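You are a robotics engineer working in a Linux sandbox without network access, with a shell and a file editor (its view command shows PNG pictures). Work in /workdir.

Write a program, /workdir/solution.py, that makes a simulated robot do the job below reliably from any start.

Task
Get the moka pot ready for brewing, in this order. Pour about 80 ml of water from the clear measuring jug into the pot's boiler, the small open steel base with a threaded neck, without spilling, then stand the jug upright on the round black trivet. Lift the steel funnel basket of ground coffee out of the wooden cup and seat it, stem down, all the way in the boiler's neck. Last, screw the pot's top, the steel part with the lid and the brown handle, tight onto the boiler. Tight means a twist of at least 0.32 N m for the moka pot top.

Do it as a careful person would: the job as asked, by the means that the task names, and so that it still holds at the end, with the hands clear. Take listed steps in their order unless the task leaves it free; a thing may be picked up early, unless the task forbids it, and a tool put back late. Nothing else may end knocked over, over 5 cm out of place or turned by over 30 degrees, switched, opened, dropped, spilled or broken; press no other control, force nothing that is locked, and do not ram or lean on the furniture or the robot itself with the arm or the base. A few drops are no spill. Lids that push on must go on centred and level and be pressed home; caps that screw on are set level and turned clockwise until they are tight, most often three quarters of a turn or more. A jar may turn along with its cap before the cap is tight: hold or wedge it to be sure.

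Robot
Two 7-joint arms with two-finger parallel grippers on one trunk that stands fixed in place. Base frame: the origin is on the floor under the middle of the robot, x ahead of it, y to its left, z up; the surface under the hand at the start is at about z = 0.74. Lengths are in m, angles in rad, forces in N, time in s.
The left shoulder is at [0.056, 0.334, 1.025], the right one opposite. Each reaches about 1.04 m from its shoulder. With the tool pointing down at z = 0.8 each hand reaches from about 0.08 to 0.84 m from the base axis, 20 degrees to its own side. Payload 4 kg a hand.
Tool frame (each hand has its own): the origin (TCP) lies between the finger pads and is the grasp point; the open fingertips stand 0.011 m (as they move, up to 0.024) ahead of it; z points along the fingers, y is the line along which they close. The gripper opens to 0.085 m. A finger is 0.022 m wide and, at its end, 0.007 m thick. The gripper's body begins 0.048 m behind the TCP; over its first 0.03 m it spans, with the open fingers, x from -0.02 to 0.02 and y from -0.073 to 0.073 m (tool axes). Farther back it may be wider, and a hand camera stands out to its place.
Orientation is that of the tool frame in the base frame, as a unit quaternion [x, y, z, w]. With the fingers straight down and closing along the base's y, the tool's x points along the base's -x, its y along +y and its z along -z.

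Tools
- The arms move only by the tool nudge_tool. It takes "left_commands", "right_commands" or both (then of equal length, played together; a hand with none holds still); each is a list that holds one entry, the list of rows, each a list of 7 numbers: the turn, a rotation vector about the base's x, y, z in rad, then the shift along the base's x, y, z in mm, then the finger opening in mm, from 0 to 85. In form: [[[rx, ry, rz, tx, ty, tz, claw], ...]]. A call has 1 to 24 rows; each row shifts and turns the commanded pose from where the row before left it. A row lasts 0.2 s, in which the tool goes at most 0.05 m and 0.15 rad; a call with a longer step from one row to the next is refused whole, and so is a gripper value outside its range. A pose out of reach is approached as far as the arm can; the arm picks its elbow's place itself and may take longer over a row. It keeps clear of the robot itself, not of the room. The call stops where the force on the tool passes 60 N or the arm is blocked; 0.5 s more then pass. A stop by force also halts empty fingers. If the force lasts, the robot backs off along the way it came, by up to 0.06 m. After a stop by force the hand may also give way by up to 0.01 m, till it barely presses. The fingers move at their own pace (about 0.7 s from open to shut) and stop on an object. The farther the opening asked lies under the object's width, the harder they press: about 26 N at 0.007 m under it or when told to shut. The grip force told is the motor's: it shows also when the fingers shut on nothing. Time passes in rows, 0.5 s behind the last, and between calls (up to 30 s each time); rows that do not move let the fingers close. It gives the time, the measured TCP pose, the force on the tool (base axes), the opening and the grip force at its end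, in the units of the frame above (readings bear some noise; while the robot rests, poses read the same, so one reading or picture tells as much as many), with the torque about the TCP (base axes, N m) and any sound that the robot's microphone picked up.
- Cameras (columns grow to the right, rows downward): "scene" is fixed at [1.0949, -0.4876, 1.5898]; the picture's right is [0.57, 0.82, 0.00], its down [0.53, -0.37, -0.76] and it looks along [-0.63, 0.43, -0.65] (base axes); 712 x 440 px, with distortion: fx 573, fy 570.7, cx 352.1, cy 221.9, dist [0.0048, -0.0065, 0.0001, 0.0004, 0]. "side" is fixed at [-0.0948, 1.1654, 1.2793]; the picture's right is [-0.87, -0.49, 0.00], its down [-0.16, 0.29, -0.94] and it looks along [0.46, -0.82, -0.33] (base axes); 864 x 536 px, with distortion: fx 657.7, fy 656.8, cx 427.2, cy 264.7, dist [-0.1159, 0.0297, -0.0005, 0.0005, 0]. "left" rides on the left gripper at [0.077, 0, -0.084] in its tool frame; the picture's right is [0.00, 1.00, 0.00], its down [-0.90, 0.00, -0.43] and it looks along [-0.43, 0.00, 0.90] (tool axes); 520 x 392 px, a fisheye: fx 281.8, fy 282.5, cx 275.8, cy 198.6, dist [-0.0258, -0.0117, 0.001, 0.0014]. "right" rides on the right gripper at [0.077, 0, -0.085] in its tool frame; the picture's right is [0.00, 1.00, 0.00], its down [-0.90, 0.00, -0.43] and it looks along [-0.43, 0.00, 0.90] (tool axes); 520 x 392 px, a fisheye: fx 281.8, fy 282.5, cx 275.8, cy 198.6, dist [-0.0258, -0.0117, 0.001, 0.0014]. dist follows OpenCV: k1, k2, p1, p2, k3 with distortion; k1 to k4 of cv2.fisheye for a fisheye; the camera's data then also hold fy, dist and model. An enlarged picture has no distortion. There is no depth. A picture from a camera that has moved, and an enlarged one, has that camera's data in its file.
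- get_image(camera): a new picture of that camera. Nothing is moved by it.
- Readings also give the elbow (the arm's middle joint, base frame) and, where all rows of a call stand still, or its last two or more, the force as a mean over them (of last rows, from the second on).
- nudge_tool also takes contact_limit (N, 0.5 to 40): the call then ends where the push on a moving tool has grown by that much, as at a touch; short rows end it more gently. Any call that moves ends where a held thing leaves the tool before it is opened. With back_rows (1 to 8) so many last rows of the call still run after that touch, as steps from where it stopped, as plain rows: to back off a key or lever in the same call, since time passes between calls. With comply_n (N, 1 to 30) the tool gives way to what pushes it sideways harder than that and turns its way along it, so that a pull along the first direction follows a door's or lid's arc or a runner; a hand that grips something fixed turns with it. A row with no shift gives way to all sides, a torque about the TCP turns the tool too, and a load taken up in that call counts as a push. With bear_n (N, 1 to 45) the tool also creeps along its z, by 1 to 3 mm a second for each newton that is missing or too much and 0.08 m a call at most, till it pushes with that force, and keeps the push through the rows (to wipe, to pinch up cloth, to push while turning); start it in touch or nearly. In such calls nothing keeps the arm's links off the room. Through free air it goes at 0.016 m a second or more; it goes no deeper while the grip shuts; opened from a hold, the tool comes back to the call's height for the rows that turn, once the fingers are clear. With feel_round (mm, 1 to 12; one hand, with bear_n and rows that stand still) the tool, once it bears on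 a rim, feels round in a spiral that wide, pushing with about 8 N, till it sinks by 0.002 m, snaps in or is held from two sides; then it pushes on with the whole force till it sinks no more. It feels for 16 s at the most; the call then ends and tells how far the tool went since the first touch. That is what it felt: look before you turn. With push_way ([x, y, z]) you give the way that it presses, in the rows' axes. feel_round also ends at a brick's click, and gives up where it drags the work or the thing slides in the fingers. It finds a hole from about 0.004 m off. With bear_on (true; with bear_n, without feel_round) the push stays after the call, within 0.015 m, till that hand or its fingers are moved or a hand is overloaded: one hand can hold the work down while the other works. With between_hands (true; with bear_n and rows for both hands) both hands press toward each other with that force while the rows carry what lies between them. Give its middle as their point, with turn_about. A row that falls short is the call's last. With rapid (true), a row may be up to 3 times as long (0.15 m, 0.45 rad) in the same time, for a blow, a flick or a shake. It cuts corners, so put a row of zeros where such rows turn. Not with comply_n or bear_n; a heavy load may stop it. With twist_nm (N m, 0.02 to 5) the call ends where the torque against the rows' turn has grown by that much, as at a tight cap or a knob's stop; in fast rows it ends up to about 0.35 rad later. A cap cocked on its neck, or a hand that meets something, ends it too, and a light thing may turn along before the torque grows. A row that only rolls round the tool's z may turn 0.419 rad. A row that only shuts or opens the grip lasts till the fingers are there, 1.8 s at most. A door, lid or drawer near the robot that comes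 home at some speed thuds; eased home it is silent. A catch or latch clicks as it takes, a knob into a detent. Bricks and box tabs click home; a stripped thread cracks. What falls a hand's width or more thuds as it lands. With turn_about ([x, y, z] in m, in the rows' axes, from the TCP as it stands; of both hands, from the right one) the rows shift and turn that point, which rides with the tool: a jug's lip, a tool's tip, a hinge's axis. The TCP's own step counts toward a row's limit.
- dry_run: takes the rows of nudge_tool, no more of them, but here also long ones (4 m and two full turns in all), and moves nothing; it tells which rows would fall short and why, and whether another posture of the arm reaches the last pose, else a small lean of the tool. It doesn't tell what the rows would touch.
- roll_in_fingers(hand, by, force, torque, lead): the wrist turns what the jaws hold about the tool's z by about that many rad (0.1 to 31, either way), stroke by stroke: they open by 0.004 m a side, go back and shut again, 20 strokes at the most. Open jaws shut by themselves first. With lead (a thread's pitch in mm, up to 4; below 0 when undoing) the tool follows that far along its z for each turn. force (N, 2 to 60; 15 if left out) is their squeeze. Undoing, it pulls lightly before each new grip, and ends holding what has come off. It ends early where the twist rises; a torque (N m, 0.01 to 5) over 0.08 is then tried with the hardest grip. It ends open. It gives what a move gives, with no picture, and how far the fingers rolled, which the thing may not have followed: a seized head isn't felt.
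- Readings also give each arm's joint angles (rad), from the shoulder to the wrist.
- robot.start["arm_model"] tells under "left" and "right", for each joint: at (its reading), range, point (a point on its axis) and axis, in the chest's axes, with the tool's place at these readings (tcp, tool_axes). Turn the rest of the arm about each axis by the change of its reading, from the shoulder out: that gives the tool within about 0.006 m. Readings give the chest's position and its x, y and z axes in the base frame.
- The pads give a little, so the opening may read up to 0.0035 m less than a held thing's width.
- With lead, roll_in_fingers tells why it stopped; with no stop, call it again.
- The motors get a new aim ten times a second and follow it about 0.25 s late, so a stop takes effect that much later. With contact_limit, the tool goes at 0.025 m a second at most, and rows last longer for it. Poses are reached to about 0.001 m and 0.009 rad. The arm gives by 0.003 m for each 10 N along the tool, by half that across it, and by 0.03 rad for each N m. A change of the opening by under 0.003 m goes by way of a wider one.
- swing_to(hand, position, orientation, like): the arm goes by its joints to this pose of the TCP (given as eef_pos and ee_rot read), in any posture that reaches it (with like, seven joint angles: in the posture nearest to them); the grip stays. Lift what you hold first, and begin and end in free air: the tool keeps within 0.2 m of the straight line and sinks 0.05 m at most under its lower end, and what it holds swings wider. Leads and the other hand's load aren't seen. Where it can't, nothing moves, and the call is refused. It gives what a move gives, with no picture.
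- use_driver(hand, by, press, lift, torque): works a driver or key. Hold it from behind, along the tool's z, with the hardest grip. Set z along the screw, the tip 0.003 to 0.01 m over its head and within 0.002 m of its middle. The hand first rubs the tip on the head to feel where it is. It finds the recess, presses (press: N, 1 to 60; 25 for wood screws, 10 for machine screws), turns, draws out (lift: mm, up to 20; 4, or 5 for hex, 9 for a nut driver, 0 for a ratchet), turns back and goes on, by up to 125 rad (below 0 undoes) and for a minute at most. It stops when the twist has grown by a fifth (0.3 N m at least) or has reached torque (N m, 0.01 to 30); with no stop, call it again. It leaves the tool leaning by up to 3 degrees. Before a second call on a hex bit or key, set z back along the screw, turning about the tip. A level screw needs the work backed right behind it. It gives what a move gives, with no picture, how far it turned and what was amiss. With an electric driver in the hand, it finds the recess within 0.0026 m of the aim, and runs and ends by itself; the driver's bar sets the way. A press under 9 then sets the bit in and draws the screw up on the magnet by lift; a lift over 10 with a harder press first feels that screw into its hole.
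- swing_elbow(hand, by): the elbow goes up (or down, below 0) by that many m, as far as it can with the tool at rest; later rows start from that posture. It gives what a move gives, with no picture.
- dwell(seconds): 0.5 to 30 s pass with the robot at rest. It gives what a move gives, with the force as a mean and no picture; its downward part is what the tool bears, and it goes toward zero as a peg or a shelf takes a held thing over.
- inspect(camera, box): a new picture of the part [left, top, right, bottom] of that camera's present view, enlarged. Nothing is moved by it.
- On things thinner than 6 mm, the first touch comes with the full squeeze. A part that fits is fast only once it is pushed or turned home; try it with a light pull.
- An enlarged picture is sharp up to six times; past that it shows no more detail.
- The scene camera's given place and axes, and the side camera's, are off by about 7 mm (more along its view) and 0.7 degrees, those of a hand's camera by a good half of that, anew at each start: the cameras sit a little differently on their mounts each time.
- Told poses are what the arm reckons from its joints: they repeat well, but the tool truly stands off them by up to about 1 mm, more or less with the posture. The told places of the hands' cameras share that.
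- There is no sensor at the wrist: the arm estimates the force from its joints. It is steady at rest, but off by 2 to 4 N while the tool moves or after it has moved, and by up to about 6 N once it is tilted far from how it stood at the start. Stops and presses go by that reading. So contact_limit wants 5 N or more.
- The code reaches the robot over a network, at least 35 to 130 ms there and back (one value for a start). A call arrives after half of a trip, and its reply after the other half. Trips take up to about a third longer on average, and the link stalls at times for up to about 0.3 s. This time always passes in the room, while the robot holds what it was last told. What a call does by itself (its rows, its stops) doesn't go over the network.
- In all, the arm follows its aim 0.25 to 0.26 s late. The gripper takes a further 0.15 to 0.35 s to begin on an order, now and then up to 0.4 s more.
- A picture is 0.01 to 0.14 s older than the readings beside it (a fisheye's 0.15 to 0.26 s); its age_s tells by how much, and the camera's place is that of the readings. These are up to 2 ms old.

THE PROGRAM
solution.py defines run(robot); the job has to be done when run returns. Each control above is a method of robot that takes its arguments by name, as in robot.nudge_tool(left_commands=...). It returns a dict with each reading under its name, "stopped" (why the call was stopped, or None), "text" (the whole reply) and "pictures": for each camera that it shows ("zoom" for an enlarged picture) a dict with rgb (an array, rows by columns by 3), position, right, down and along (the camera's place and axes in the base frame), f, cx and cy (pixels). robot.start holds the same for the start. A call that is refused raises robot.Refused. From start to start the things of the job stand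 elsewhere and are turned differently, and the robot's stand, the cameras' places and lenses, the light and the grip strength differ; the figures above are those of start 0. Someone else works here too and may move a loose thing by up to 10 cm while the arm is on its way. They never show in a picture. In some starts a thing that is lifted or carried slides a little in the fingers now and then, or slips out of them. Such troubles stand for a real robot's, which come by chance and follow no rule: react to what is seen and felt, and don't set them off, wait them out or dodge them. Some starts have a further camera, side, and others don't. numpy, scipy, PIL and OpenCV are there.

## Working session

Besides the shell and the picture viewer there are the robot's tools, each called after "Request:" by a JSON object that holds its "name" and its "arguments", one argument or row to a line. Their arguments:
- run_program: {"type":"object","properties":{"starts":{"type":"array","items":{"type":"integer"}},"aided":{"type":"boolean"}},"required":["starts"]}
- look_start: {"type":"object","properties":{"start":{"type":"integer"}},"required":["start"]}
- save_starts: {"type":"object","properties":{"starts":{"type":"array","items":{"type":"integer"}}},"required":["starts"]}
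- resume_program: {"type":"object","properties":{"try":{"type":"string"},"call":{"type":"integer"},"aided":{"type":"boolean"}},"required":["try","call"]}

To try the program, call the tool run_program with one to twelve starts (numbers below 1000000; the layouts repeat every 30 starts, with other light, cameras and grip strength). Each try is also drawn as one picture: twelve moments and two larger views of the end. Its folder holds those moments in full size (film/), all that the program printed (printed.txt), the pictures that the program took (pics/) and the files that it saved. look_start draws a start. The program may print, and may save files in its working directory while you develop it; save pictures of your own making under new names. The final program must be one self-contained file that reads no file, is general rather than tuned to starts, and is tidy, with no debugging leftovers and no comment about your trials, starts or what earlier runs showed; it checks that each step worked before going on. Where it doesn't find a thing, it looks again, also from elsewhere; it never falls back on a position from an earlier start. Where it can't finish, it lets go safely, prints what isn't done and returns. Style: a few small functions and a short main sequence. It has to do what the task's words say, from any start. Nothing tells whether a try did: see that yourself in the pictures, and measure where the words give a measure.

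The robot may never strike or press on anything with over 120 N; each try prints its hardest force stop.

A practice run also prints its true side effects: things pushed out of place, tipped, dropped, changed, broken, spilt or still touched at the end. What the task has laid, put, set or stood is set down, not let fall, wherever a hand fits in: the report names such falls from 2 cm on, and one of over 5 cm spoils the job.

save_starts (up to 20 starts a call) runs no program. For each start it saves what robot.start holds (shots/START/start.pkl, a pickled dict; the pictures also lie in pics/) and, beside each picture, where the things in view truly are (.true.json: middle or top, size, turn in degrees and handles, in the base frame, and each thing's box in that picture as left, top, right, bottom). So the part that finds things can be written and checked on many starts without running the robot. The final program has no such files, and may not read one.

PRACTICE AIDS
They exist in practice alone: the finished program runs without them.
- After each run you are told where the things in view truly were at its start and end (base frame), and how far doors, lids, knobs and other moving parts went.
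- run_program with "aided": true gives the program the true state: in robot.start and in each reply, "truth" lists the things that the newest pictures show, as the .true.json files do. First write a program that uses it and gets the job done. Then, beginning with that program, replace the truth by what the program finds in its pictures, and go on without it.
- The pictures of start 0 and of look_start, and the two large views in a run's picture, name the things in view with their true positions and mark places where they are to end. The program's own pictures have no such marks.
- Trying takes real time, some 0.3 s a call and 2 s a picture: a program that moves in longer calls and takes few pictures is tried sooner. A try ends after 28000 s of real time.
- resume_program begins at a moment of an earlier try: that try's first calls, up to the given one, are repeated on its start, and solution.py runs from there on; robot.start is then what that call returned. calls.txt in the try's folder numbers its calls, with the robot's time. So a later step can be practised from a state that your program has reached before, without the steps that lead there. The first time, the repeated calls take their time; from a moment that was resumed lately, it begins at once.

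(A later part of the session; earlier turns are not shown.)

```bash
cd /workdir; cat src/b_vision.py
```

```text
# ---------------------------------------------------------------- pictures

EYE = np.array([0.077, 0.0, -0.0845])       # a hand camera's place and line of sight, tool frame
GAZE = np.array([-0.4307, 0.0, 0.9025])
DROOP = math.atan2(-GAZE[0], GAZE[2])


class View:
    """A hand camera's picture as brightness and warmth (red against blue), read at points in space."""

    def __init__(self, picture, tool, mount=Pose()):
        axes = np.array([picture["right"], picture["down"], picture["along"]]).T
        self.picture, self.tool = picture, tool
        self.told = tool.inverse() @ Pose(picture["position"], Rotation.from_matrix(axes).as_matrix())
        self.pose = tool @ self.told @ mount
        rgb = picture["rgb"].astype(np.float32) + 6
        self.layers = np.dstack([np.log(rgb.mean(2)), (rgb[..., 0] - rgb[..., 2]) / rgb.sum(2)])

    def pixels(self, points):
        lens = self.picture
        x, y, z = np.moveaxis((self.pose.inverse() @ points).astype(np.float32), -1, 0)
        if lens.get("model") == "fisheye":
            off = np.hypot(x, y) + 1e-9
            angle = np.arctan2(off, z)
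            scale = angle * np.polyval([*lens["dist"][::-1], 1], angle ** 2) / off
        else:
            scale = 1 / np.maximum(z, 1e-3)
        return lens["cx"] + lens["f"] * x * scale, lens["cy"] + lens.get("fy", lens["f"]) * y * scale

    def reader(self, near, grain):
        """A function from points to (brightness, warmth), smoothed to the grain; NaN outside."""
        layers = cv2.GaussianBlur(self.layers, (0, 0),
                                  max(0.3, 0.4 * grain * self.picture["f"] / norm(near - self.pose.p)))

        def read(points):
            u, v = (np.atleast_2d(a).astype(np.float32) for a in self.pixels(points))
            return np.moveaxis(cv2.remap(layers, u, v, cv2.INTER_LINEAR, borderValue=(np.nan, np.nan)), -1, 0)
        return read


def ring(radius, z=0.0, count=32):
    angles = np.linspace(-math.pi, math.pi, count, endpoint=False)
    radii = radius(angles) if callable(radius) else radius
    return np.stack([radii * np.cos(angles), radii * np.sin(angles), np.full(count, z)], -1)


def sure(lead, scale):
    """How clearly, from -1 to 1, the leads of each candidate are above zero."""
    return np.nan_to_num(np.tanh(lead / scale)).mean(-1)


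def rate(views, match, base, offsets, grain, pivot=(0, 0, 0)):
    """How well the pictures match a thing at each offset (shift, turn about the pivot) from base."""
    scores = np.zeros(len(offsets))
    for view in views:
        read = view.reader(base.p, grain)
        for first in range(0, len(offsets), 4000):
            part = offsets[first:first + 4000]
            turns = (base.R @ spin(part[:, 3:])).transpose(0, 2, 1)
            places = (base @ (part[:, :3] + pivot))[:, None]
            scores[first:first + 4000] += match(lambda points: read((points - pivot) @ turns + places), grain)
    return scores / len(views)


def lattice(counts, steps):
    axes = [np.arange(-count, count + 1) * step for count, step in zip(counts, steps)]
    return np.stack(np.meshgrid(*axes, indexing="ij"), -1).reshape(-1, 6)


def fit(views, match, base, spans, grain=0.002, lever=0.05, pivot=(0, 0, 0), drag=0.0):
    """The best matching pose about the spans (x, y, z, then turns) round base, and its score less drag * shift."""
    spans, best, pivot = np.array(spans, float), np.zeros(6), np.array(pivot, float)
    units = np.array([1, 1, 1, 1 / lever, 1 / lever, 1 / lever])
    counts, step = np.ceil(spans / (grain * units)), grain
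    for _ in range(12):
        offsets = best + lattice(counts, step * units)
        scores = rate(views, match, base, offsets, max(step, 0.0006), pivot) - drag * norm(offsets[:, :3], axis=1)
        moved, best = np.abs((offsets[scores.argmax()] - best) / units).max(), offsets[scores.argmax()]
        if moved < (counts.max() - 0.5) * step:
            step /= 2
        if step < 0.0001:
            break
        counts = (spans > 0) * 2
    return base @ Pose.putting(pivot, best[:3] + pivot, spin(best[3:])), scores.max()


def true_mount(views, necks):
    """How a camera sits off its told pose, from where it saw the boiler's neck in several views."""
    rays = [view.pose.inverse() @ neck for view, neck in zip(views, necks)]

    def misfit(guess):
        mount, neck = Pose(guess[:3], spin(guess[3:6])), [*guess[6:], TABLE + BOILER_HEIGHT]
        misses = [np.cross((view.tool @ view.told @ mount).inverse() @ neck, ray / norm(ray))
                  for view, ray in zip(views, rays)]
        return np.r_[np.ravel(misses) / 0.0005, guess[:3] / 0.003, guess[3:6] / 0.006]
    result = least_squares(misfit, np.r_[np.zeros(6), necks[0][:2]], x_scale=0.001)
    return Pose(result.x[:3], spin(result.x[3:6])), np.abs(result.fun[:-6]).max() * 0.0005


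# ---------------------------------------------------------------- the things and how they look
# Each match takes `see` (points in the thing's frame -> brightness, warmth) and the grain in metres.

TABLE, NEAR_EDGE = 0.74, 0.27         # the table's height, and the least x at which a thing is well on it
NECK_RADIUS, BOILER_HEIGHT = 0.026, 0.0615
TRIVET_RADIUS, TRIVET_HEIGHT = 0.072, 0.014
LID_RADIUS, LID_HEIGHT = 0.0408, 0.092
FLANGE_RADII = (0.0244, 0.0274)
JUG_HEIGHT = 0.145
WATER_RADIUS = 0.034


def match_neck(see, grain):
    """The boiler's bright rim round its darker inside; origin in the middle of the rim."""
    return sure(see(ring(NECK_RADIUS + grain))[0] - see(ring(NECK_RADIUS - grain))[0], 0.9)


def match_boiler(see, grain):
    inside, shoulder = see(ring(0.014, 0, 12)), see(ring(0.032, -0.016, 12))
    table = see(ring(0.06, -BOILER_HEIGHT, 12))
    return (3 * match_neck(see, grain) + sure(table[1] - inside[1], 0.06)
            + sure(shoulder[0] - inside[0], 0.5) + sure(table[0] - inside[0] + 0.2, 0.3)) / 6


def match_trivet(see, grain):
    """A colourless slatted disc on the wood; origin in the middle of its top."""
    edge, table = (see(ring(TRIVET_RADIUS + side * (grain + 0.001), -0.003)) for side in (-1, 1))
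    slats = see(ring(0.045))
    return np.minimum(sure(table[1] - edge[1] + 0.1 * (table[0] - edge[0]), 0.08),
                      0.6 + 0.4 * sure(0.1 - slats[1], 0.04))


def match_lid(see, grain):
    """A round steel lid; origin in the middle of its edge."""
    inner, outer = see(ring(LID_RADIUS - grain)), see(ring(LID_RADIUS + grain))
    return sure(np.abs(inner[0] - outer[0]) + 3 * (outer[1] - inner[1]), 0.6)


def match_top(see, grain):
    knob, steel = see(ring(0.0065, 0.024, 16)), see(ring(0.029, 0.003, 16))
    return (2 * match_lid(see, grain) + sure(knob[1] - steel[1], 0.08) + sure(0.07 - steel[1], 0.04)) / 4


def match_held_top(see, grain):
    """The lid and its dark knob as the camera of the hand that holds it sees them, x toward that camera."""
    inner, outer = (see(ring(0.0092 + side * grain, 0, 16) @ tipped(0, deg(56)).T + 0.0225 * UP) for side in (-1, 1))
    return (2 * match_lid(see, grain) + sure(outer[0] - inner[0], 0.4)) / 3


def match_top_handle(see, grain):
    """The top's steel arm and brown handle along its x, the spout opposite."""
    def stands_out(points, aside):
        points = np.array(points)
        return see(points), (see(points + [0, aside, 0]) + see(points - [0, aside, 0])) / 2
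    arm, beside_arm = stands_out([[x, 0, -0.001] for x in (0.044, 0.047, 0.05, 0.053)], 0.009)
    grip, beside_grip = stands_out([[x, 0, -0.004] for x in (0.06, 0.063, 0.066, 0.069)], 0.013)
    spout, beside_spout = stands_out([[x, 0, -0.003] for x in (-0.043, -0.045)], 0.02)
    return (sure(beside_arm[1] - arm[1], 0.1) + sure(0.07 - arm[1], 0.04) + sure(grip[1] - 0.07, 0.04)
            + sure(grip[1] - beside_grip[1], 0.1) + sure(beside_spout[0] - spout[0], 0.5)) / 5


def match_jar(see, grain):
    """A jar's plain bright lid; origin in the middle of its top."""
    inner, outer, middle = see(ring(0.042 - grain)), see(ring(0.046 + grain)), see(ring(0.02))
    return np.minimum(sure(inner[0] - outer[0], 0.3), sure(0.05 - middle[1], 0.03))


def match_funnel(see, grain):
    """A steel flange round brown grounds; origin in the middle of the flange."""
    low, high = FLANGE_RADII
    inset = min(grain, (high - low) / 2)
    within, inner, outer, beyond = (see(ring(r, 0, 40)) for r in (low - grain, low + inset, high - inset, high + grain))
    grounds = see(ring(0.014, 0, 40))
    edges = (2 * sure(inner[0] - within[0], 0.7) + sure(np.abs(outer[0] - beyond[0]), 0.5)) / 3
    return np.minimum(edges, sure(grounds[1] - inner[1] - 0.08, 0.05))


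def jug_rim(grow, spout=0.0125):
    return ring(lambda a: 0.0592 + grow + spout * np.exp(-np.abs(a / 0.27) ** 1.5), JUG_HEIGHT - 0.001, 64)


def match_rim(see, grain, spout=0.0125):
    """The jug's rim, a dark and colourless line; origin under the jug's axis, x toward the spout."""
    wide = 0.0012 + 1.5 * grain
    line, inner, outer = (np.tensordot([1, 3], see(jug_rim(grow, spout)), 1) for grow in (0, -wide, wide))
    return sure(np.minimum(inner, outer) - line, 0.3)


def match_held_rim(see, grain):
    """The rim from low behind: a dark line at the back, and further on the edge of the paler glass."""
    wide, forward = 0.0012 + 1.5 * grain, ring(1.0, 0, 64)[:, :1]
    line, inner, outer = (see(jug_rim(grow) + (0.001 + grow * forward) * UP) for grow in (0, -wide, wide))
    dark = np.minimum(*(np.tensordot([1, 3], beside - line, 1) for beside in (inner, outer)))
    return sure(np.where(forward[:, 0] < -0.5, dark, inner[0] - line[0] + 3 * (outer[1] - inner[1])), 0.4)


def match_jug(see, grain):
    water, table = see(ring(0.044, 0.033, 16)), see(ring(0.064, 0.033, 16))
    return (2 * match_rim(see, grain, 0) + sure(table[1] - water[1], 0.08)) / 3


def water_level(view, neck):
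    """The water's height over the table, from its far edge against the boiler's dark wall; 0 where none shows."""
    eye, heights = view.pose.p, np.arange(0.004, 0.046, 0.00025)
    arc = ring(WATER_RADIUS, 0, 160)[50:111] @ tipped(bearing(neck - eye)).T
    edges = at_height(neck, TABLE) + arc + heights[:, None, None] * UP
    in_mouth = eye + (edges - eye) * (neck[2] - eye[2]) / (edges[..., 2:] - eye[2])
    hidden = norm(in_mouth - neck, axis=-1) > NECK_RADIUS - 0.0015
    profile = np.ma.median(np.ma.array(view.reader(neck, 0.0006)(edges)[0], mask=hidden), axis=1).filled(np.nan)
    steps = np.nan_to_num(np.correlate(profile, np.repeat([0.1, 0, -0.1], [10, 1, 10]), "valid"))
    return heights[steps.argmax() + 10] if steps.max() > 0.3 and steps.argmax() > 2 else 0.0
```

```bash
cd /workdir; cat src/c_arm.py
```

```text
# ---------------------------------------------------------------- arms

UPPER_ARM, FOREARM, HAND = 0.421, 0.314, 0.31
INWARD, WRIST_RANGES, WRIST_SPAN = 1.65, (3.05, 2.04, 3.05), (0.26, 0.725)
CRUISE, SWING_FLOOR = 1.02, 0.975
PINCH_WIDTHS = {"jug": 0.0216, "funnel": 2 * FLANGE_RADII[1], "top": 2 * LID_RADIUS}
BALLS = {                                    # what moves, covered by balls: x, y, z, radius in its own frame
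    "hand": [[0, -0.04, 0.005, 0.015], [0, 0.04, 0.005, 0.015], [0, -0.045, -0.04, 0.025], [0, 0.045, -0.04, 0.025],
             [-0.01, 0, -0.1, 0.05], [0.08, 0, -0.1, 0.025], [0, 0, -0.2, 0.05], [0, 0, -0.31, 0.06]],
    "jug": [[0, 0, 0.05, 0.058], [0, 0, 0.11, 0.061], [0.055, 0, 0.135, 0.02], [0.03, 0, 0.016, 0.028],
            [-0.088, 0, 0.05, 0.014], [-0.088, 0, 0.125, 0.014]],
    "funnel": [[0, 0, -0.01, 0.03], [0, 0, -0.05, 0.008]],
    "top": [[0, 0, -0.015, 0.046], [0, 0, -0.068, 0.038], [0.062, 0, -0.03, 0.028]],
}
TRUNK = [[0, 0, 2, 0.06], [0.06, 0.33, 1.2, 0.08], [0.06, -0.33, 1.2, 0.08]]      # x, y, top, radius


class Arm:
    def __init__(self, robot, side):
        self.robot, self.side = robot, side
        self.sign = 1 if side == "right" else -1
        self.shoulder = np.array([0.056, -0.334 * self.sign, 1.025])
        self.opening, self.mount, self.failed = 85.0, Pose(), []
        self.wrist_flipped = False                   # whether slanting poses are to be taken with the wrist bent back
        self.holding, self.held = None, Pose()       # the name of what it holds, and that thing's pose in the tool
        self.read(robot.start)
        self.lens = View(robot.start["pictures"][side], self.pose)

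    def read(self, reply):
        def get(name):
            return np.array(reply[f"{self.side}_{name}"], float)
        self.pose = Pose(get("eef_pos"), Rotation.from_quat(get("ee_rot")).as_matrix())
        self.force, self.torque, self.elbow = get("wrist_force"), get("ft_torque"), get("elbow")
        self.width, self.roll = float(get("grip_width")), self.sign * get("joint angles")[6]

    def call(self, tool, **arguments):
        reply = getattr(self.robot, tool)(**arguments)
        if self.side + "_eef_pos" in reply:
            self.read(reply)
        return reply

    def commands(self, rows):
        return {self.side + "_commands": [[[*map(float, row), self.opening] for row in rows]]}

    def send(self, rows, **limits):
        """Play rows of turn and shift; returns why they were stopped, or None."""
        for first in range(0, len(rows), 24):
            stopped = self.call("nudge_tool", **self.commands(rows[first:first + 24]), **limits)["stopped"]
            if stopped:
                return stopped

    def move(self, *poses, step=0.04, turn=0.13, **limits):
        """Go through the poses and settle; returns why the move was stopped, or None."""
        return self.send(rows_through([self.pose, *poses], step, turn) + [np.zeros(6)], **limits)

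    def go(self, *poses, **pace):
        """A move that has to arrive."""
        stopped = self.move(*poses, **pace)
        if not stopped and apart(self.pose, poses[-1]) > 0.003:
            stopped = self.move(poses[-1], **pace)
        if stopped or apart(self.pose, poses[-1]) > 0.01:
            self.give_up(poses[-1], stopped or "out of reach")

    def give_up(self, goal, why):
        self.failed.append(goal)
        raise Setback(f"the {self.side} hand does not get where it should ({why})")

    def has_failed(self, goal):
        return any(apart(goal, other) < 0.06 for other in self.failed)

    def route(self, goal, floor, bow=0.0):
        """Poses that cross over toward the goal at the floor height, as far as the reach allows, bowed to the left."""
        def raised(pose):
            higher = [pose + UP * lift for lift in np.arange(floor - pose.p[2], 0, -0.01)]
            return next((high for high in higher if self.strain(high) < max(0.95, self.strain(pose))), pose)
        start, end = raised(self.pose), raised(goal)
        (lean0, twist0), (lean1, twist1) = lean_and_twist(start), lean_and_twist(end)
        upright = max(norm(lean0), norm(lean1)) < deg(35)
        about = upright * (self.plane(end) + self.roll_at(end) - self.plane(start) - self.roll)
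        turn, shift = about + wrap(twist1 - twist0 - about), end.p - start.p
        return [Pose(start.p + shift * u + 4 * u * (1 - u) * bow * np.cross(UP, shift),
                     pointing(twist0 + turn * u) @ spin(lean0 + (lean1 - lean0) * u)) for u in np.linspace(0, 1, 13)]

    def fly(self, goal, floor=CRUISE, bow=0.0, **pace):
        """Rise to the floor height, cross over, and come down to the goal."""
        way = self.route(goal, floor, bow)[::2]
        if not self.holding and min(way[0].p[2], way[-1].p[2]) > SWING_FLOOR and self.swing(way[0], way[-1]):
            return self.go(goal, **pace) if apart(self.pose, goal) > 0.003 else None
        trial = self.commands(rows_through([self.pose, *way, goal], 1, 1))
        if not self.has_failed(goal) and "fall short" in self.call("dry_run", **trial)["text"]:
            self.give_up(goal, "the way is out of reach")
        self.go(*way, goal, **pace)
        sunk = self.shoulder[2] + UPPER_ARM * math.cos(self.posture(goal)[1]) - self.elbow[2]
        if sunk > 0.02:
            self.call("swing_elbow", hand=self.side, by=float(sunk))

    def swing(self, start, end):
        """Cross by the joints, which leaves the elbow up; says whether the robot would."""
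        if apart(self.pose, start) > 0.003:
            self.move(start)
        like = self.posture(end) * np.resize([self.sign, 1], 7)
        try:
            self.call("swing_to", hand=self.side, position=end.p.tolist(), like=like.tolist(),
                      orientation=Rotation.from_matrix(end.R).as_quat().tolist())
        except self.robot.Refused:
            return False
        return True

    def rest(self):
        """Go out of the way, to where the camera overlooks this side of the table."""
        self.fly(Pose([0.36, -0.6 * self.sign, 1.18], pointing(deg(20) * self.sign, deg(22))), floor=1.15)

    def grip(self, millimetres):
        self.opening = float(millimetres)
        self.send([np.zeros(6)])

    def shut_on(self, name, pose):
        self.grip(0)
        self.holding, self.held = name, self.pose.inverse() @ pose
        self.held.p[1] = 0
        self.check_grip()

    def has_grip(self):
        return abs(self.width - PINCH_WIDTHS[self.holding]) < 0.006

    def check_grip(self):
        if not self.has_grip():
            raise Setback(f"the {self.holding} is not in the fingers")

    def let_go(self, opening, *retreat):
        self.grip(opening)
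        self.holding = None
        self.move(*retreat, step=0.015)

    def load(self):
        """The pose of the held thing."""
        return self.pose @ self.held

    def placing(self, pose):
        """The tool pose that gives the held thing this pose."""
        return pose @ self.held.inverse()

    def look(self, target=None, size=None):
        """The hand camera's whole view, or an enlarged one of a ball round the target."""
        if target is None:
            return View(self.call("get_image", camera=self.side)["pictures"][self.side], self.pose, self.mount)
        own, corner = self.pose.inverse() @ target, np.array(self.lens.layers.shape[1::-1]) - 1
        half = np.clip(self.lens.picture["f"] * size / norm(own - EYE), 20, corner.min() / 2)
        middle = np.clip(self.lens.pixels(self.lens.tool @ own), half, corner - half)
        reply = self.call("inspect", camera=self.side, box=[int(edge) for edge in (*middle - half, *middle + half)])
        return View(reply["pictures"]["zoom"], self.pose, self.mount)

    def plane(self, pose):
        return bearing(wrist(pose) - self.shoulder)

    def posture(self, pose):
        """The joint angles, counted as the right arm's are, that give a tool pose with the elbow up."""
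        span = wrist(pose) - self.shoulder
        elbow = math.acos(np.clip((span @ span - UPPER_ARM ** 2 - FOREARM ** 2) / (2 * UPPER_ARM * FOREARM), -1, 1))
        shoulder = (math.acos(span[2] / norm(span))
                    - math.atan2(FOREARM * math.sin(elbow), UPPER_ARM + FOREARM * math.cos(elbow)))
        hand = tipped(bearing(span), shoulder + elbow).T @ pose.R
        rough = wrap(lean_and_twist(pose)[1] - bearing(span))
        if self.wrist_flipped and pose.R[2, 2] > -0.8:
            side, rough = -1, 0
        else:
            side = math.copysign(1, math.cos(bearing(hand[2]) - rough))
        return np.array([bearing(span), shoulder, 0, elbow, -bearing(side * hand[:, 2]),
                         side * math.acos(np.clip(hand[2, 2], -1, 1)), rough + wrap(bearing(side * hand[2]) - rough)])

    def roll_at(self, pose):
        return self.posture(pose)[6]

    def strain(self, pose):
        """How near a tool pose comes to the arm's limits, with the elbow up: 1 is at them."""
        joints, span = self.posture(pose), norm(wrist(pose) - self.shoulder)
        return max(self.sign * joints[0] / INWARD, *np.abs(joints[4:]) / WRIST_RANGES,
                   abs(2 * span - sum(WRIST_SPAN)) / np.ptp(WRIST_SPAN))

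    def burden(self, poses, pillars=()):
        """A cost of tool poses for nearing the arm's limits or bringing the hand near the pillars."""
        strain = max(map(self.strain, poses))
        return (0.2 * strain + (max(0, strain - 0.75) / 0.2) ** 2 + 1.5 * any(map(self.has_failed, poses))
                + crowding(poses, BALLS["hand"], [*pillars, *TRUNK]))


def wrist(pose):
    return pose.p - HAND * pose.R[:, 2]


def apart(one, other):
    """The distance of two poses, a radian counting as 0.2 m."""
    return max(norm(one.p - other.p), 0.2 * Rotation.from_matrix(one.R.T @ other.R).magnitude())


def rows_through(poses, step, turn):
    rows = []
    for last, pose in zip(poses, poses[1:]):
        shift, rotation = pose.p - last.p, Rotation.from_matrix(pose.R @ last.R.T).as_rotvec()
        count = max(1, math.ceil(max(norm(shift) / step, norm(rotation) / turn)))
        rows += [np.r_[rotation, shift * 1000] / count] * count
    return rows


def lean_and_twist(pose):
    """A tool pose as its lean from straight down (a rotation vector in its own axes) and its azimuth."""
    axis = np.cross(-UP, pose.R[:, 2])
    lean = axis / (norm(axis) + 1e-12) * math.atan2(norm(axis), -pose.R[2, 2])
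    return lean @ pose.R, bearing(spin(-lean) @ pose.R[:, 0])


def crowding(poses, balls, pillars, total=max):
    """A cost for balls (x, y, z, radius), carried by the poses, that come near pillars (x, y, top, radius)."""
    if not len(pillars):
        return 0.0
    balls, pillars = np.array(balls), np.array(pillars)
    offsets = np.array([pose @ balls[:, :3] for pose in poses])[:, :, None] - pillars[:, :3]
    beside = np.maximum(norm(offsets[..., :2], axis=-1) - pillars[:, 3], 0)
    gaps = (np.hypot(beside, np.maximum(offsets[..., 2], 0)) - balls[:, 3:]).min(axis=(1, 2))
    return total((np.maximum(0, 0.03 - gaps) / 0.015) ** 2)


def viewpoint(target, distance, R, sight=GAZE):
    """The tool pose with axes R from which the camera has the target along the given line of sight."""
    return Pose.putting(EYE + distance * np.asarray(sight), target, R)
```

```bash
cd /workdir; cat src/d_find.py
```

```text
# ---------------------------------------------------------------- finding things

def settle_jug(view, pose):
    pose, _ = fit([view], match_rim, pose, [0, 0, 0, 0, 0, math.pi], lever=0.07)
    return fit([view], match_rim, pose, [0.002, 0.002, 0.002, 0, 0, 0.05], 0.001, 0.07)


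def settle_top(view, pose):
    return fit([view], match_top_handle, pose, [0, 0, 0, 0, 0, math.pi])[0], rate(
        [view], match_top, pose, np.zeros((1, 6)), 0.001)[0]


def settle_funnel(view, pose):
    return fit([view], match_funnel, pose, [0.002, 0.002, 0, 0.25, 0.25, 0], 0.001, 0.02)


# match, height of the thing's origin, radius of a picture of it, least score in a wide and in a near view, finer fit
Kind = namedtuple("Kind", "match height size hint enough settle", defaults=[None])
KINDS = {
    "jug": Kind(match_jug, TABLE, 0.1, 0.22, 0.36, settle_jug),
    "boiler": Kind(match_boiler, TABLE + BOILER_HEIGHT, 0.05, 0.3, 0.45),
    "trivet": Kind(match_trivet, TABLE + TRIVET_HEIGHT, 0.1, 0.42, 0.5),
    "funnel": Kind(match_funnel, TABLE + 0.088, 0.055, 0.18, 0.5, settle_funnel),
    "top": Kind(match_top, TABLE + LID_HEIGHT, 0.085, 0.39, 0.55, settle_top),
    "jar": Kind(match_jar, TABLE + 0.131, 0.07, 0.6, 0.55),
}
PILLARS = {                                  # x, y, top, radius in each thing's frame
    "jug": [[0, 0, JUG_HEIGHT, 0.061], [0.05, 0, JUG_HEIGHT, 0.023], [-0.085, 0, 0.14, 0.017]],
    "boiler": [[0, 0, 0, 0.04]], "funnel": [[0, 0, 0.008, 0.048]], "jar": [[0, 0, 0, 0.05]],
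    "top": [[0, 0, 0.032, 0.045], [0.06, 0, 0, 0.02]], "trivet": [[0, 0, 0, TRIVET_RADIUS]],
}
STATIONS = [                                 # hand, camera's x and y, the fingers' lean
    ("right", 0.33, -0.28, 22), ("left", 0.33, 0.26, 22), ("left", 0.62, 0.16, 32), ("right", 0.52, -0.2, 25),
    ("right", 0.3, -0.48, 15), ("left", 0.32, 0.46, 15), ("left", 0.4, 0.06, 15), ("right", 0.68, -0.05, 32)]


class Bench:
    """The two arms, and where the things were last seen."""

    def __init__(self, robot):
        self.robot, self.left, self.right = robot, Arm(robot, "left"), Arm(robot, "right")
        self.places, self.kinds, self.lost = {}, dict(KINDS), {"jug", "boiler", "trivet", "funnel", "top"}
        self.vain_searches = 0
        self.doubted = np.zeros(3)                       # the place that a last look did not bear out
        self.poured_to = deg(52)                         # the jug's tilt up to which nothing more runs out
        self.screwer, self.turned = None, 0.0            # the hand that screws the top on, and how far it has

    def pillars(self, *but):
        return [[*self.places[name] @ part[:3], part[3]] for name, parts in PILLARS.items()
                if name in self.places and name not in but for part in parts]

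    def confirm(self, arm, name, place):
        """Fit the thing in an enlarged picture of the place; says whether it is there."""
        kind = self.kinds[name]
        view = arm.look(place + UP * JUG_HEIGHT * (name == "jug"), kind.size)
        pose, score = fit([view], kind.match, Pose(place), [0.02, 0.02, 0, 0, 0, 0])
        if kind.settle:
            pose, score = kind.settle(view, pose)
        if score < kind.enough or abs(pose.p[2] - place[2]) > 0.015:
            return False
        self.places[name] = pose
        self.lost.discard(name)
        return True

    def scan(self, arm, view, name, middle, reach):
        """Try the likeliest spots of a wide view, within the reach (x, y) of the middle."""
        kind = self.kinds[name]
        offsets = lattice(np.r_[np.array(reach) / 0.004, np.zeros(4)].round(), [0.004] * 6)
        base = Pose(at_height(middle, kind.height))
        scores = rate([view], kind.match, base, offsets, 0.003)
        for _ in range(3):
            best = offsets[scores.argmax()]
            if scores.max() > kind.hint and self.confirm(arm, name, base @ best[:3]):
                return True
            scores[norm(offsets - best, axis=1) < 0.04] = -1
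        return False

    def survey(self):
        """Look over the table with the free hands, from one station after another, till nothing is missing."""
        for side, x, y, lean in STATIONS:
            arm = getattr(self, side)
            if self.lost and not arm.holding:
                arm.fly(Pose.putting(EYE, [x, y, 1.3], pointing(0, deg(lean))), floor=1.15)
                view = arm.look()
                for name in sorted(self.lost):
                    self.scan(arm, view, name, [x + 0.13, y], [0.24, 0.4])
        for arm in (self.left, self.right):
            if not arm.holding:
                arm.rest()
        self.vain_searches = self.vain_searches + 1 if self.lost else 0
        if self.lost:
            raise Setback("could not find the " + " or the ".join(sorted(self.lost)))

    def refind(self, arm, name):
        """Find a thing where it was or near there, if need be from other spots; returns how far it has moved."""
        before, start = self.places[name], arm.pose
        last = at_height(before.p, self.kinds[name].height)
        if not (self.confirm(arm, name, last) or self.scan(arm, arm.look(), name, last, [0.14, 0.14])):
            high = start + 0.1 * UP
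            for spot in sorted((high + shift for shift in nearby(0.08)[1::2]), key=arm.strain)[:3]:
                arm.move(high, spot, step=0.02)
                found = self.scan(arm, arm.look(), name, last, [0.14, 0.14])
                if found:
                    break
            arm.move(high, step=0.02)
            if not found:
                self.lost.add(name)
                raise Setback(f"lost sight of the {name}")
        return norm(self.places[name].p - before.p)

    def bring(self, arm, goal):
        """Take an empty hand to the goal high up, and a loaded one by a low and short way that is clear."""
        if not arm.holding:
            return arm.fly(goal)
        pillars, low = [*self.pillars(arm.holding), *TRUNK], min(arm.pose.p[2], goal.p[2])

        def cost(choice):
            way = arm.route(goal, *choice)
            loads, places = [pose @ arm.held for pose in way], [pose.p for pose in (arm.pose, *way, goal)]
            return (arm.burden(way) + crowding(way, BALLS["hand"], pillars, sum)
                    + crowding(loads, BALLS[arm.holding], pillars, sum) + 12 * choice[0]
                    + 3 * norm(np.diff(places, axis=0), axis=1).sum() + 30 * max(0, *(NEAR_EDGE - load.p[0] for load in loads)))
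        choices = [(low + lift, bow) for lift in (0, 0.025, 0.05, 0.08, 0.12, 0.17, 0.23)
                   for bow in (0, -0.12, 0.12, -0.25, 0.25, -0.45, 0.45)]
        arm.fly(goal, *min(choices, key=cost), step=0.024, turn=0.08)

    def close_in(self, arm, name, plan):
        """Go to the lookout that the plan gives for the thing's place, till the thing is seen to have stayed."""
        for _ in range(4):
            self.bring(arm, plan(self.places[name]))
            if self.refind(arm, name) < 0.02:
                return self.places[name]
        raise Setback(f"the {name} keeps moving")

    def make_sure(self, arm, name):
        """A last look, past whatever is in the way by now, that the thing is still where it was."""
        kind, place = self.kinds[name], self.places[name]
        seen, score = fit([arm.look(place.p, kind.size)], kind.match, place, [0.012, 0.012, 0, 0, 0, 0])
        if (score < 0.25 or norm(seen.p - place.p) > 0.008) and norm(self.doubted - place.p) > 0.005:
            self.doubted = place.p
            raise Setback(f"the {name} seems to have been moved")

    def note(self, name, pose, looks_like=None):
        """Keep where a thing has been put, and what it looks like there."""
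        self.places[name] = pose
        self.kinds[name] = (looks_like or self.kinds[name])._replace(height=pose.p[2])

    def true_up_camera(self, arm):
        """Find how the hand's camera really sits by looking at the boiler from all round."""
        views, necks = [], []
        for twist, distance, aside in ((-100, 0.27, 20), (-60, 0.42, 0), (0, 0.27, -20), (60, 0.42, -20),
                                       (100, 0.27, 20), (40, 0.3, 0)):
            neck = self.places["boiler"].p
            sight = spin([deg(aside), 0, 0]) @ spin([0, deg(8), 0]) @ GAZE
            facing = pointing(bearing(neck - arm.shoulder) + deg(twist), deg(20))
            leans = [deg(lean) * heading(deg(way)) for lean in (0, 12, 24) for way in range(0, 360, 45)]
            arm.fly(min((viewpoint(neck, distance, spin(lean) @ facing, sight) for lean in leans),
                        key=lambda pose: arm.burden([pose], self.pillars())), floor=0.98)
            view = arm.look(neck, 0.05)
            pose, score = fit([view], match_neck, Pose(neck), [0.016, 0.016, 0.004, 0, 0, 0])
            if score > 0.4:
                views, necks = views + [view], necks + [pose.p]
            elif self.refind(arm, "boiler") > 0.02:
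                raise Setback("the boiler has moved")
        mount, miss = true_mount(views, necks) if len(views) > 4 else (None, math.inf)
        if miss > 0.002:
            raise Setback(f"the {arm.side} camera's views of the boiler do not agree")
        arm.mount = mount
        self.refind(arm, "boiler")
        arm.rest()
```

```bash
cd /workdir; cat src/e_jug.py
```

```text
# ---------------------------------------------------------------- the jug

LIP, TOE = np.array([0.0725, 0, JUG_HEIGHT]), np.array([0.0525, 0, 0])
FROM_BEHIND = Pose([-0.096, 0, 0.108], pointing(0, deg(75)))        # the tool in the jug's frame
FROM_ABOVE = [Pose([-0.089, 0, 0.125], pointing(0, deg(-15))), Pose([-0.089, 0, 0.125], pointing(math.pi, deg(15)))]
CARRY_TILT = deg(30)    # tipped forward, the jug's weight twists the pinch on its handle less
WANTED_ML, ML_PER_RADIAN, BOILER_FLOOR = 80.0, 1100.0, 0.0045


def rocked(jug, tilt):
    """The upright jug, tipped forward over the front of its foot."""
    return Pose.putting(TOE, jug @ TOE, jug.R @ tipped(0, tilt))


def hovering(jug):
    return rocked(jug, CARRY_TILT) + 0.025 * UP


def pick_burden(bench, jug):
    """The cost of taking the jug from behind, or of leaving it, where it stands so."""
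    hold = bench.right.held.inverse() if bench.right.holding else FROM_BEHIND
    hand = [jug @ (hold + [-0.06, 0, 0]), jug @ hold, hovering(jug) @ hold]
    pillars, backward = bench.pillars("jug", "trivet"), max(0, -jug.R[:, 0] @ heading(deg(70)))
    return bench.right.burden(hand, pillars) + crowding([jug, hovering(jug)], BALLS["jug"], pillars) + 5 * backward


def plan_turn(bench, jug):
    """The tool poses that slide the jug round by its handle till it can be taken from behind."""
    arm, pillars, facing, plans = bench.right, bench.pillars("jug"), bearing(jug.R[:, 0]), []
    goals = [(azimuth, shift) for azimuth in np.radians(np.arange(20, 130, 10)) for shift in nearby(0.05)]
    costs = [pick_burden(bench, Pose(jug.p + shift, tipped(azimuth))) + 6 * norm(shift) for azimuth, shift in goals]
    for index in np.argsort(costs)[:12]:
        azimuth, shift = goals[index]
        short = wrap(azimuth - facing)
        for angle in (short, short - math.copysign(math.tau, short)):
            jugs = [Pose(jug.p + shift * min(1, 2 * u), tipped(facing + angle * u)) for u in np.linspace(0, 1, 17)]
            for hold in FROM_ABOVE:
                hand = [pose @ hold for pose in jugs]
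                jump = np.abs(np.diff([arm.roll_at(pose) for pose in hand])).max()
                plans.append((costs[index] + arm.burden(hand, pillars) + 0.1 * abs(angle) + 100 * (jump > 1)
                              + crowding(jugs[2:], BALLS["jug"], pillars), hand))
    return min(plans, key=lambda plan: plan[0])[1]


def turn_jug(bench):
    arm = bench.right

    def lookout(jug):
        twist = lean_and_twist(plan_turn(bench, jug)[0])[1]
        return min((viewpoint(jug @ (JUG_HEIGHT * UP), 0.27, pointing(twist, deg(lean))) for lean in (5, 15, 25)),
                   key=arm.strain)
    jug = bench.close_in(arm, "jug", lookout)
    hand = plan_turn(bench, jug)
    arm.fly(hand[0] + UP * 0.06, floor=0.97)
    arm.go(hand[0], step=0.005, contact_limit=12)
    arm.shut_on("jug", jug)
    arm.move(*hand, step=0.012, turn=0.1)
    bench.places["jug"] = arm.load().upright(at_height(arm.load().p, jug.p[2]))
    arm.let_go(50, arm.pose + UP * 0.07)


def see_held_jug(arm, watcher=None):
    """Note how the jug lies in the fingers; a second camera in front of it makes that exact."""
    arm.check_grip()
    jug, pinch, near = arm.load(), arm.held.inverse().p, [0.002, 0.002, 0.002, 0, 0.3, 0]
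    views = [arm.look(jug @ (JUG_HEIGHT * UP), 0.09)]
    seen, score = fit(views, match_held_rim, jug, near, lever=0.1, pivot=pinch, drag=10)
    if score < 0.45:
        seen, _ = fit(views, match_held_rim, jug, [0.015, 0, 0.045, 0, 0.35, 0], lever=0.1, pivot=pinch, drag=5)
        seen, score = fit(views, match_held_rim, seen, near, lever=0.1, pivot=pinch, drag=10)
    if score < 0.3:
        raise Setback("cannot make out the jug in the hand")
    if watcher:
        view = watcher.look(seen @ (JUG_HEIGHT * UP), 0.09)
        seen, _ = fit([view], match_rim, seen, [0.012, 0.006, 0, 0, 0, 0], drag=10)
    if max(norm(seen @ LIP - jug @ LIP), apart(seen, jug) / 2) > (0.004 if watcher else 0.007):
        arm.held = arm.pose.inverse() @ seen
    if norm(arm.held.inverse().p - FROM_BEHIND.p) > 0.018 or apart(arm.held.inverse(), FROM_BEHIND) > 0.06:
        raise Setback("the jug has slid far in the fingers")


def take_jug(bench):
    arm = bench.right
    arm.opening = 50.0
    if pick_burden(bench, bench.places["jug"]) > 0.7:
        turn_jug(bench)
    jug = bench.close_in(arm, "jug", lambda jug: jug @ Pose([-0.1, 0, 0.24], pointing(0, deg(55))))
    if pick_burden(bench, jug) > 2:
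        raise Setback("the jug's handle is out of reach")
    arm.go(jug @ (FROM_BEHIND + [-0.05, 0, 0.07]), step=0.025)
    arm.go(jug @ (FROM_BEHIND + [-0.04, 0, 0]), jug @ FROM_BEHIND, step=0.005, contact_limit=12)
    arm.shut_on("jug", arm.pose @ FROM_BEHIND.inverse())
    arm.go(*[arm.placing(rocked(jug, CARRY_TILT * u) + UP * 0.025 * u) for u in np.linspace(0, 1, 7)],
           step=0.01, turn=0.05)
    see_held_jug(arm)


def set_jug_down(bench, jug):
    """Set the front of the foot down first, rock the jug upright, and leave it backward."""
    arm = bench.right
    for lift in (0, 0.008, 0.016):
        rocking = [rocked(jug, arm.load().tilt() * u) + UP * (lift + 0.004 * u) for u in np.linspace(1, 0, 7)]
        arm.move(*map(arm.placing, rocking), step=0.005, turn=0.04, contact_limit=20)
        if apart(arm.load(), rocking[-1]) < 0.015:
            break
    bench.note("jug", jug)
    back = arm.pose + -0.05 * jug.R[:, 0]
    arm.let_go(50, back, back + UP * 0.08)


def park_jug(bench, arm):
    """Stand the jug on a free spot of the table near where it is."""
    here = arm.load().upright(at_height(arm.load().p, TABLE))

    def cost(jug):
        return (pick_burden(bench, jug) + crowding([jug], BALLS["jug"], bench.pillars("jug"))
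                + 6 * norm(jug.p - here.p) + 100 * max(0, NEAR_EDGE - jug.p[0]))
    jug = min((here + shift for shift in nearby(0.06, 0.12, 0.18)), key=cost)
    bench.bring(arm, arm.placing(hovering(jug)))
    set_jug_down(bench, jug)


def pouring(neck, azimuth, tilt):
    """The jug with its lip low over the boiler's mouth and its foot clear of the table."""
    R = tipped(azimuth, tilt)
    height = max(neck[2] + 0.014, TABLE + 0.022 + (R @ (LIP - TOE))[2])
    return Pose.putting(LIP, at_height(neck - 0.007 * heading(azimuth), height), R)


def waiting(neck, azimuth):
    """The jug a little short of the boiler, before the pour and after it."""
    return pouring(neck, azimuth, CARRY_TILT) + (0.003 * UP - 0.08 * heading(azimuth))


def plan_pour(bench):
    """Which way the spout is to face, and from where the left hand is to watch the boiler fill."""
    neck, pillars = bench.places["boiler"].p, bench.pillars("jug", "boiler")

    def pour_cost(azimuth):
        jugs = [waiting(neck, azimuth), *(pouring(neck, azimuth, deg(tilt)) for tilt in (30, 50, 70))]
        return (bench.right.burden([jug @ FROM_BEHIND for jug in jugs], pillars) + crowding(jugs, BALLS["jug"], pillars)
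                + (azimuth - deg(90)) ** 2 + 30 * max(0, NEAR_EDGE - jugs[0].p[0]))
    azimuth = min(np.radians(np.arange(40, 150, 5)), key=pour_cost)
    watches = [(turn, viewpoint(neck, distance, pointing(azimuth + math.pi + turn, deg(38) + DROOP)))
               for turn in np.radians(np.arange(-70, 71, 10)) for distance in (0.3, 0.38)]
    return azimuth, min(watches, key=lambda watch: bench.left.burden([watch[1]], pillars) + 0.3 * watch[0] ** 2)[1]


def bring_jug(bench):
    """Carry the jug up to the boiler, the left hand watching; returns the way that the spout faces."""
    left, right = bench.left, bench.right
    for _ in range(4):
        bench.close_in(left, "boiler", lambda neck: plan_pour(bench)[1])
        azimuth = plan_pour(bench)[0]
        bench.bring(right, right.placing(waiting(bench.places["boiler"].p, azimuth)))
        see_held_jug(right)
        if bench.refind(left, "boiler") < 0.015:
            return azimuth
    raise Setback("the boiler keeps moving")


def millilitres(arm, neck):
    """The water in the boiler, as the arm's camera sees it."""
    view = arm.look(neck, 0.045)
    seen, score = fit([view], match_neck, Pose(neck), [0.004, 0.004, 0, 0, 0, 0], 0.001)
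    if score < 0.3 or norm(seen.p - neck) > 0.005:
        raise Setback("the boiler has moved")
    return max(0.0, water_level(view, seen.p) - BOILER_FLOOR) * math.pi * WATER_RADIUS ** 2 * 1e6


def trickle(bench, azimuth, water):
    """Tip the jug a little further whenever the flow ebbs, and back once the boiler nears the wanted level."""
    left, right, neck = bench.left, bench.right, bench.places["boiler"].p

    def tip(*tilts, step=0.012, turn=0.05):
        return right.move(*[right.placing(pouring(neck, azimuth, tilt)) for tilt in tilts], step=step, turn=turn)

    def tip_and_watch(*tilts):
        """Returns the tilt that the jug has come to, after making up for a slide in the fingers."""
        if tilts[-1] > deg(72) or tip(*tilts):
            raise Setback("the pour does not go as it should")
        see_held_jug(right, left)
        tilt = min(tilts[-1], right.load().tilt())
        if apart(right.load(), pouring(neck, azimuth, tilt)) > 0.003:
            tip(tilt)
        return tilt
    tilt, rise = deg(50), 0.0
    try:
        tilt = tip_and_watch(*np.linspace(CARRY_TILT, tilt, 4))
        while water + 0.5 * np.clip(rise, 0, 12) < WANTED_ML - 2:
            if rise < 3:
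                further = np.clip(0.8 * (WANTED_ML - water) / ML_PER_RADIAN, deg(0.5), deg(1.5))
                tilt = tip_and_watch(max(tilt + further, min(tilt + deg(4), bench.poured_to)))
            else:
                right.call("dwell", seconds=0.5)
            before, water = water, millilitres(left, neck)
            rise = water - before
    finally:
        bench.poured_to = max(bench.poured_to, tilt - deg(2))
        tip(*np.linspace(tilt - deg(6), CARRY_TILT, 5))


def pour_water(bench):
    if not bench.right.holding:
        take_jug(bench)
    azimuth, neck = bring_jug(bench), bench.places["boiler"].p
    water = millilitres(bench.left, neck)
    if water < WANTED_ML - 9:
        trickle(bench, azimuth, water)
        water = millilitres(bench.left, neck)
    if water < WANTED_ML - 9:
        raise Setback("the boiler holds too little water")
    print(f"The boiler holds about {water:.0f} ml of water" + (", which is too much." if water > WANTED_ML + 15 else "."))


def plan_stand(bench):
    """How the jug is to stand on the trivet: within the arm's reach, and clear of the work at the boiler."""
    trivet, neck = bench.places["trivet"].p, bench.places["boiler"].p
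    jugs = [Pose(trivet + shift * heading(bearing(trivet - neck)), tipped(azimuth))
            for azimuth in np.radians(np.arange(-20, 160, 5)) for shift in (0, 0.012)]
    return min(jugs, key=lambda jug: pick_burden(bench, jug) + 20 * norm(jug.p - trivet)
               + crowding([jug], BALLS["jug"], [[*neck[:2], 1.0, 0.08]]))


def stand_jug(bench):
    left, right = bench.left, bench.right
    left.rest()
    if not right.holding:
        take_jug(bench)
    bench.bring(right, right.placing(waiting(bench.places["boiler"].p, plan_pour(bench)[0])))
    see_held_jug(right)
    bench.refind(left, "trivet")
    jug = plan_stand(bench)
    bench.bring(right, right.placing(hovering(jug)))
    bench.make_sure(left, "trivet")
    see_held_jug(right)
    set_jug_down(bench, jug)
    right.go(jug @ Pose([-0.11, 0, 0.24], pointing(0, deg(58))))
    if bench.refind(right, "jug") > 0.025:
        raise Setback("the jug does not stand in the middle of the trivet")
```

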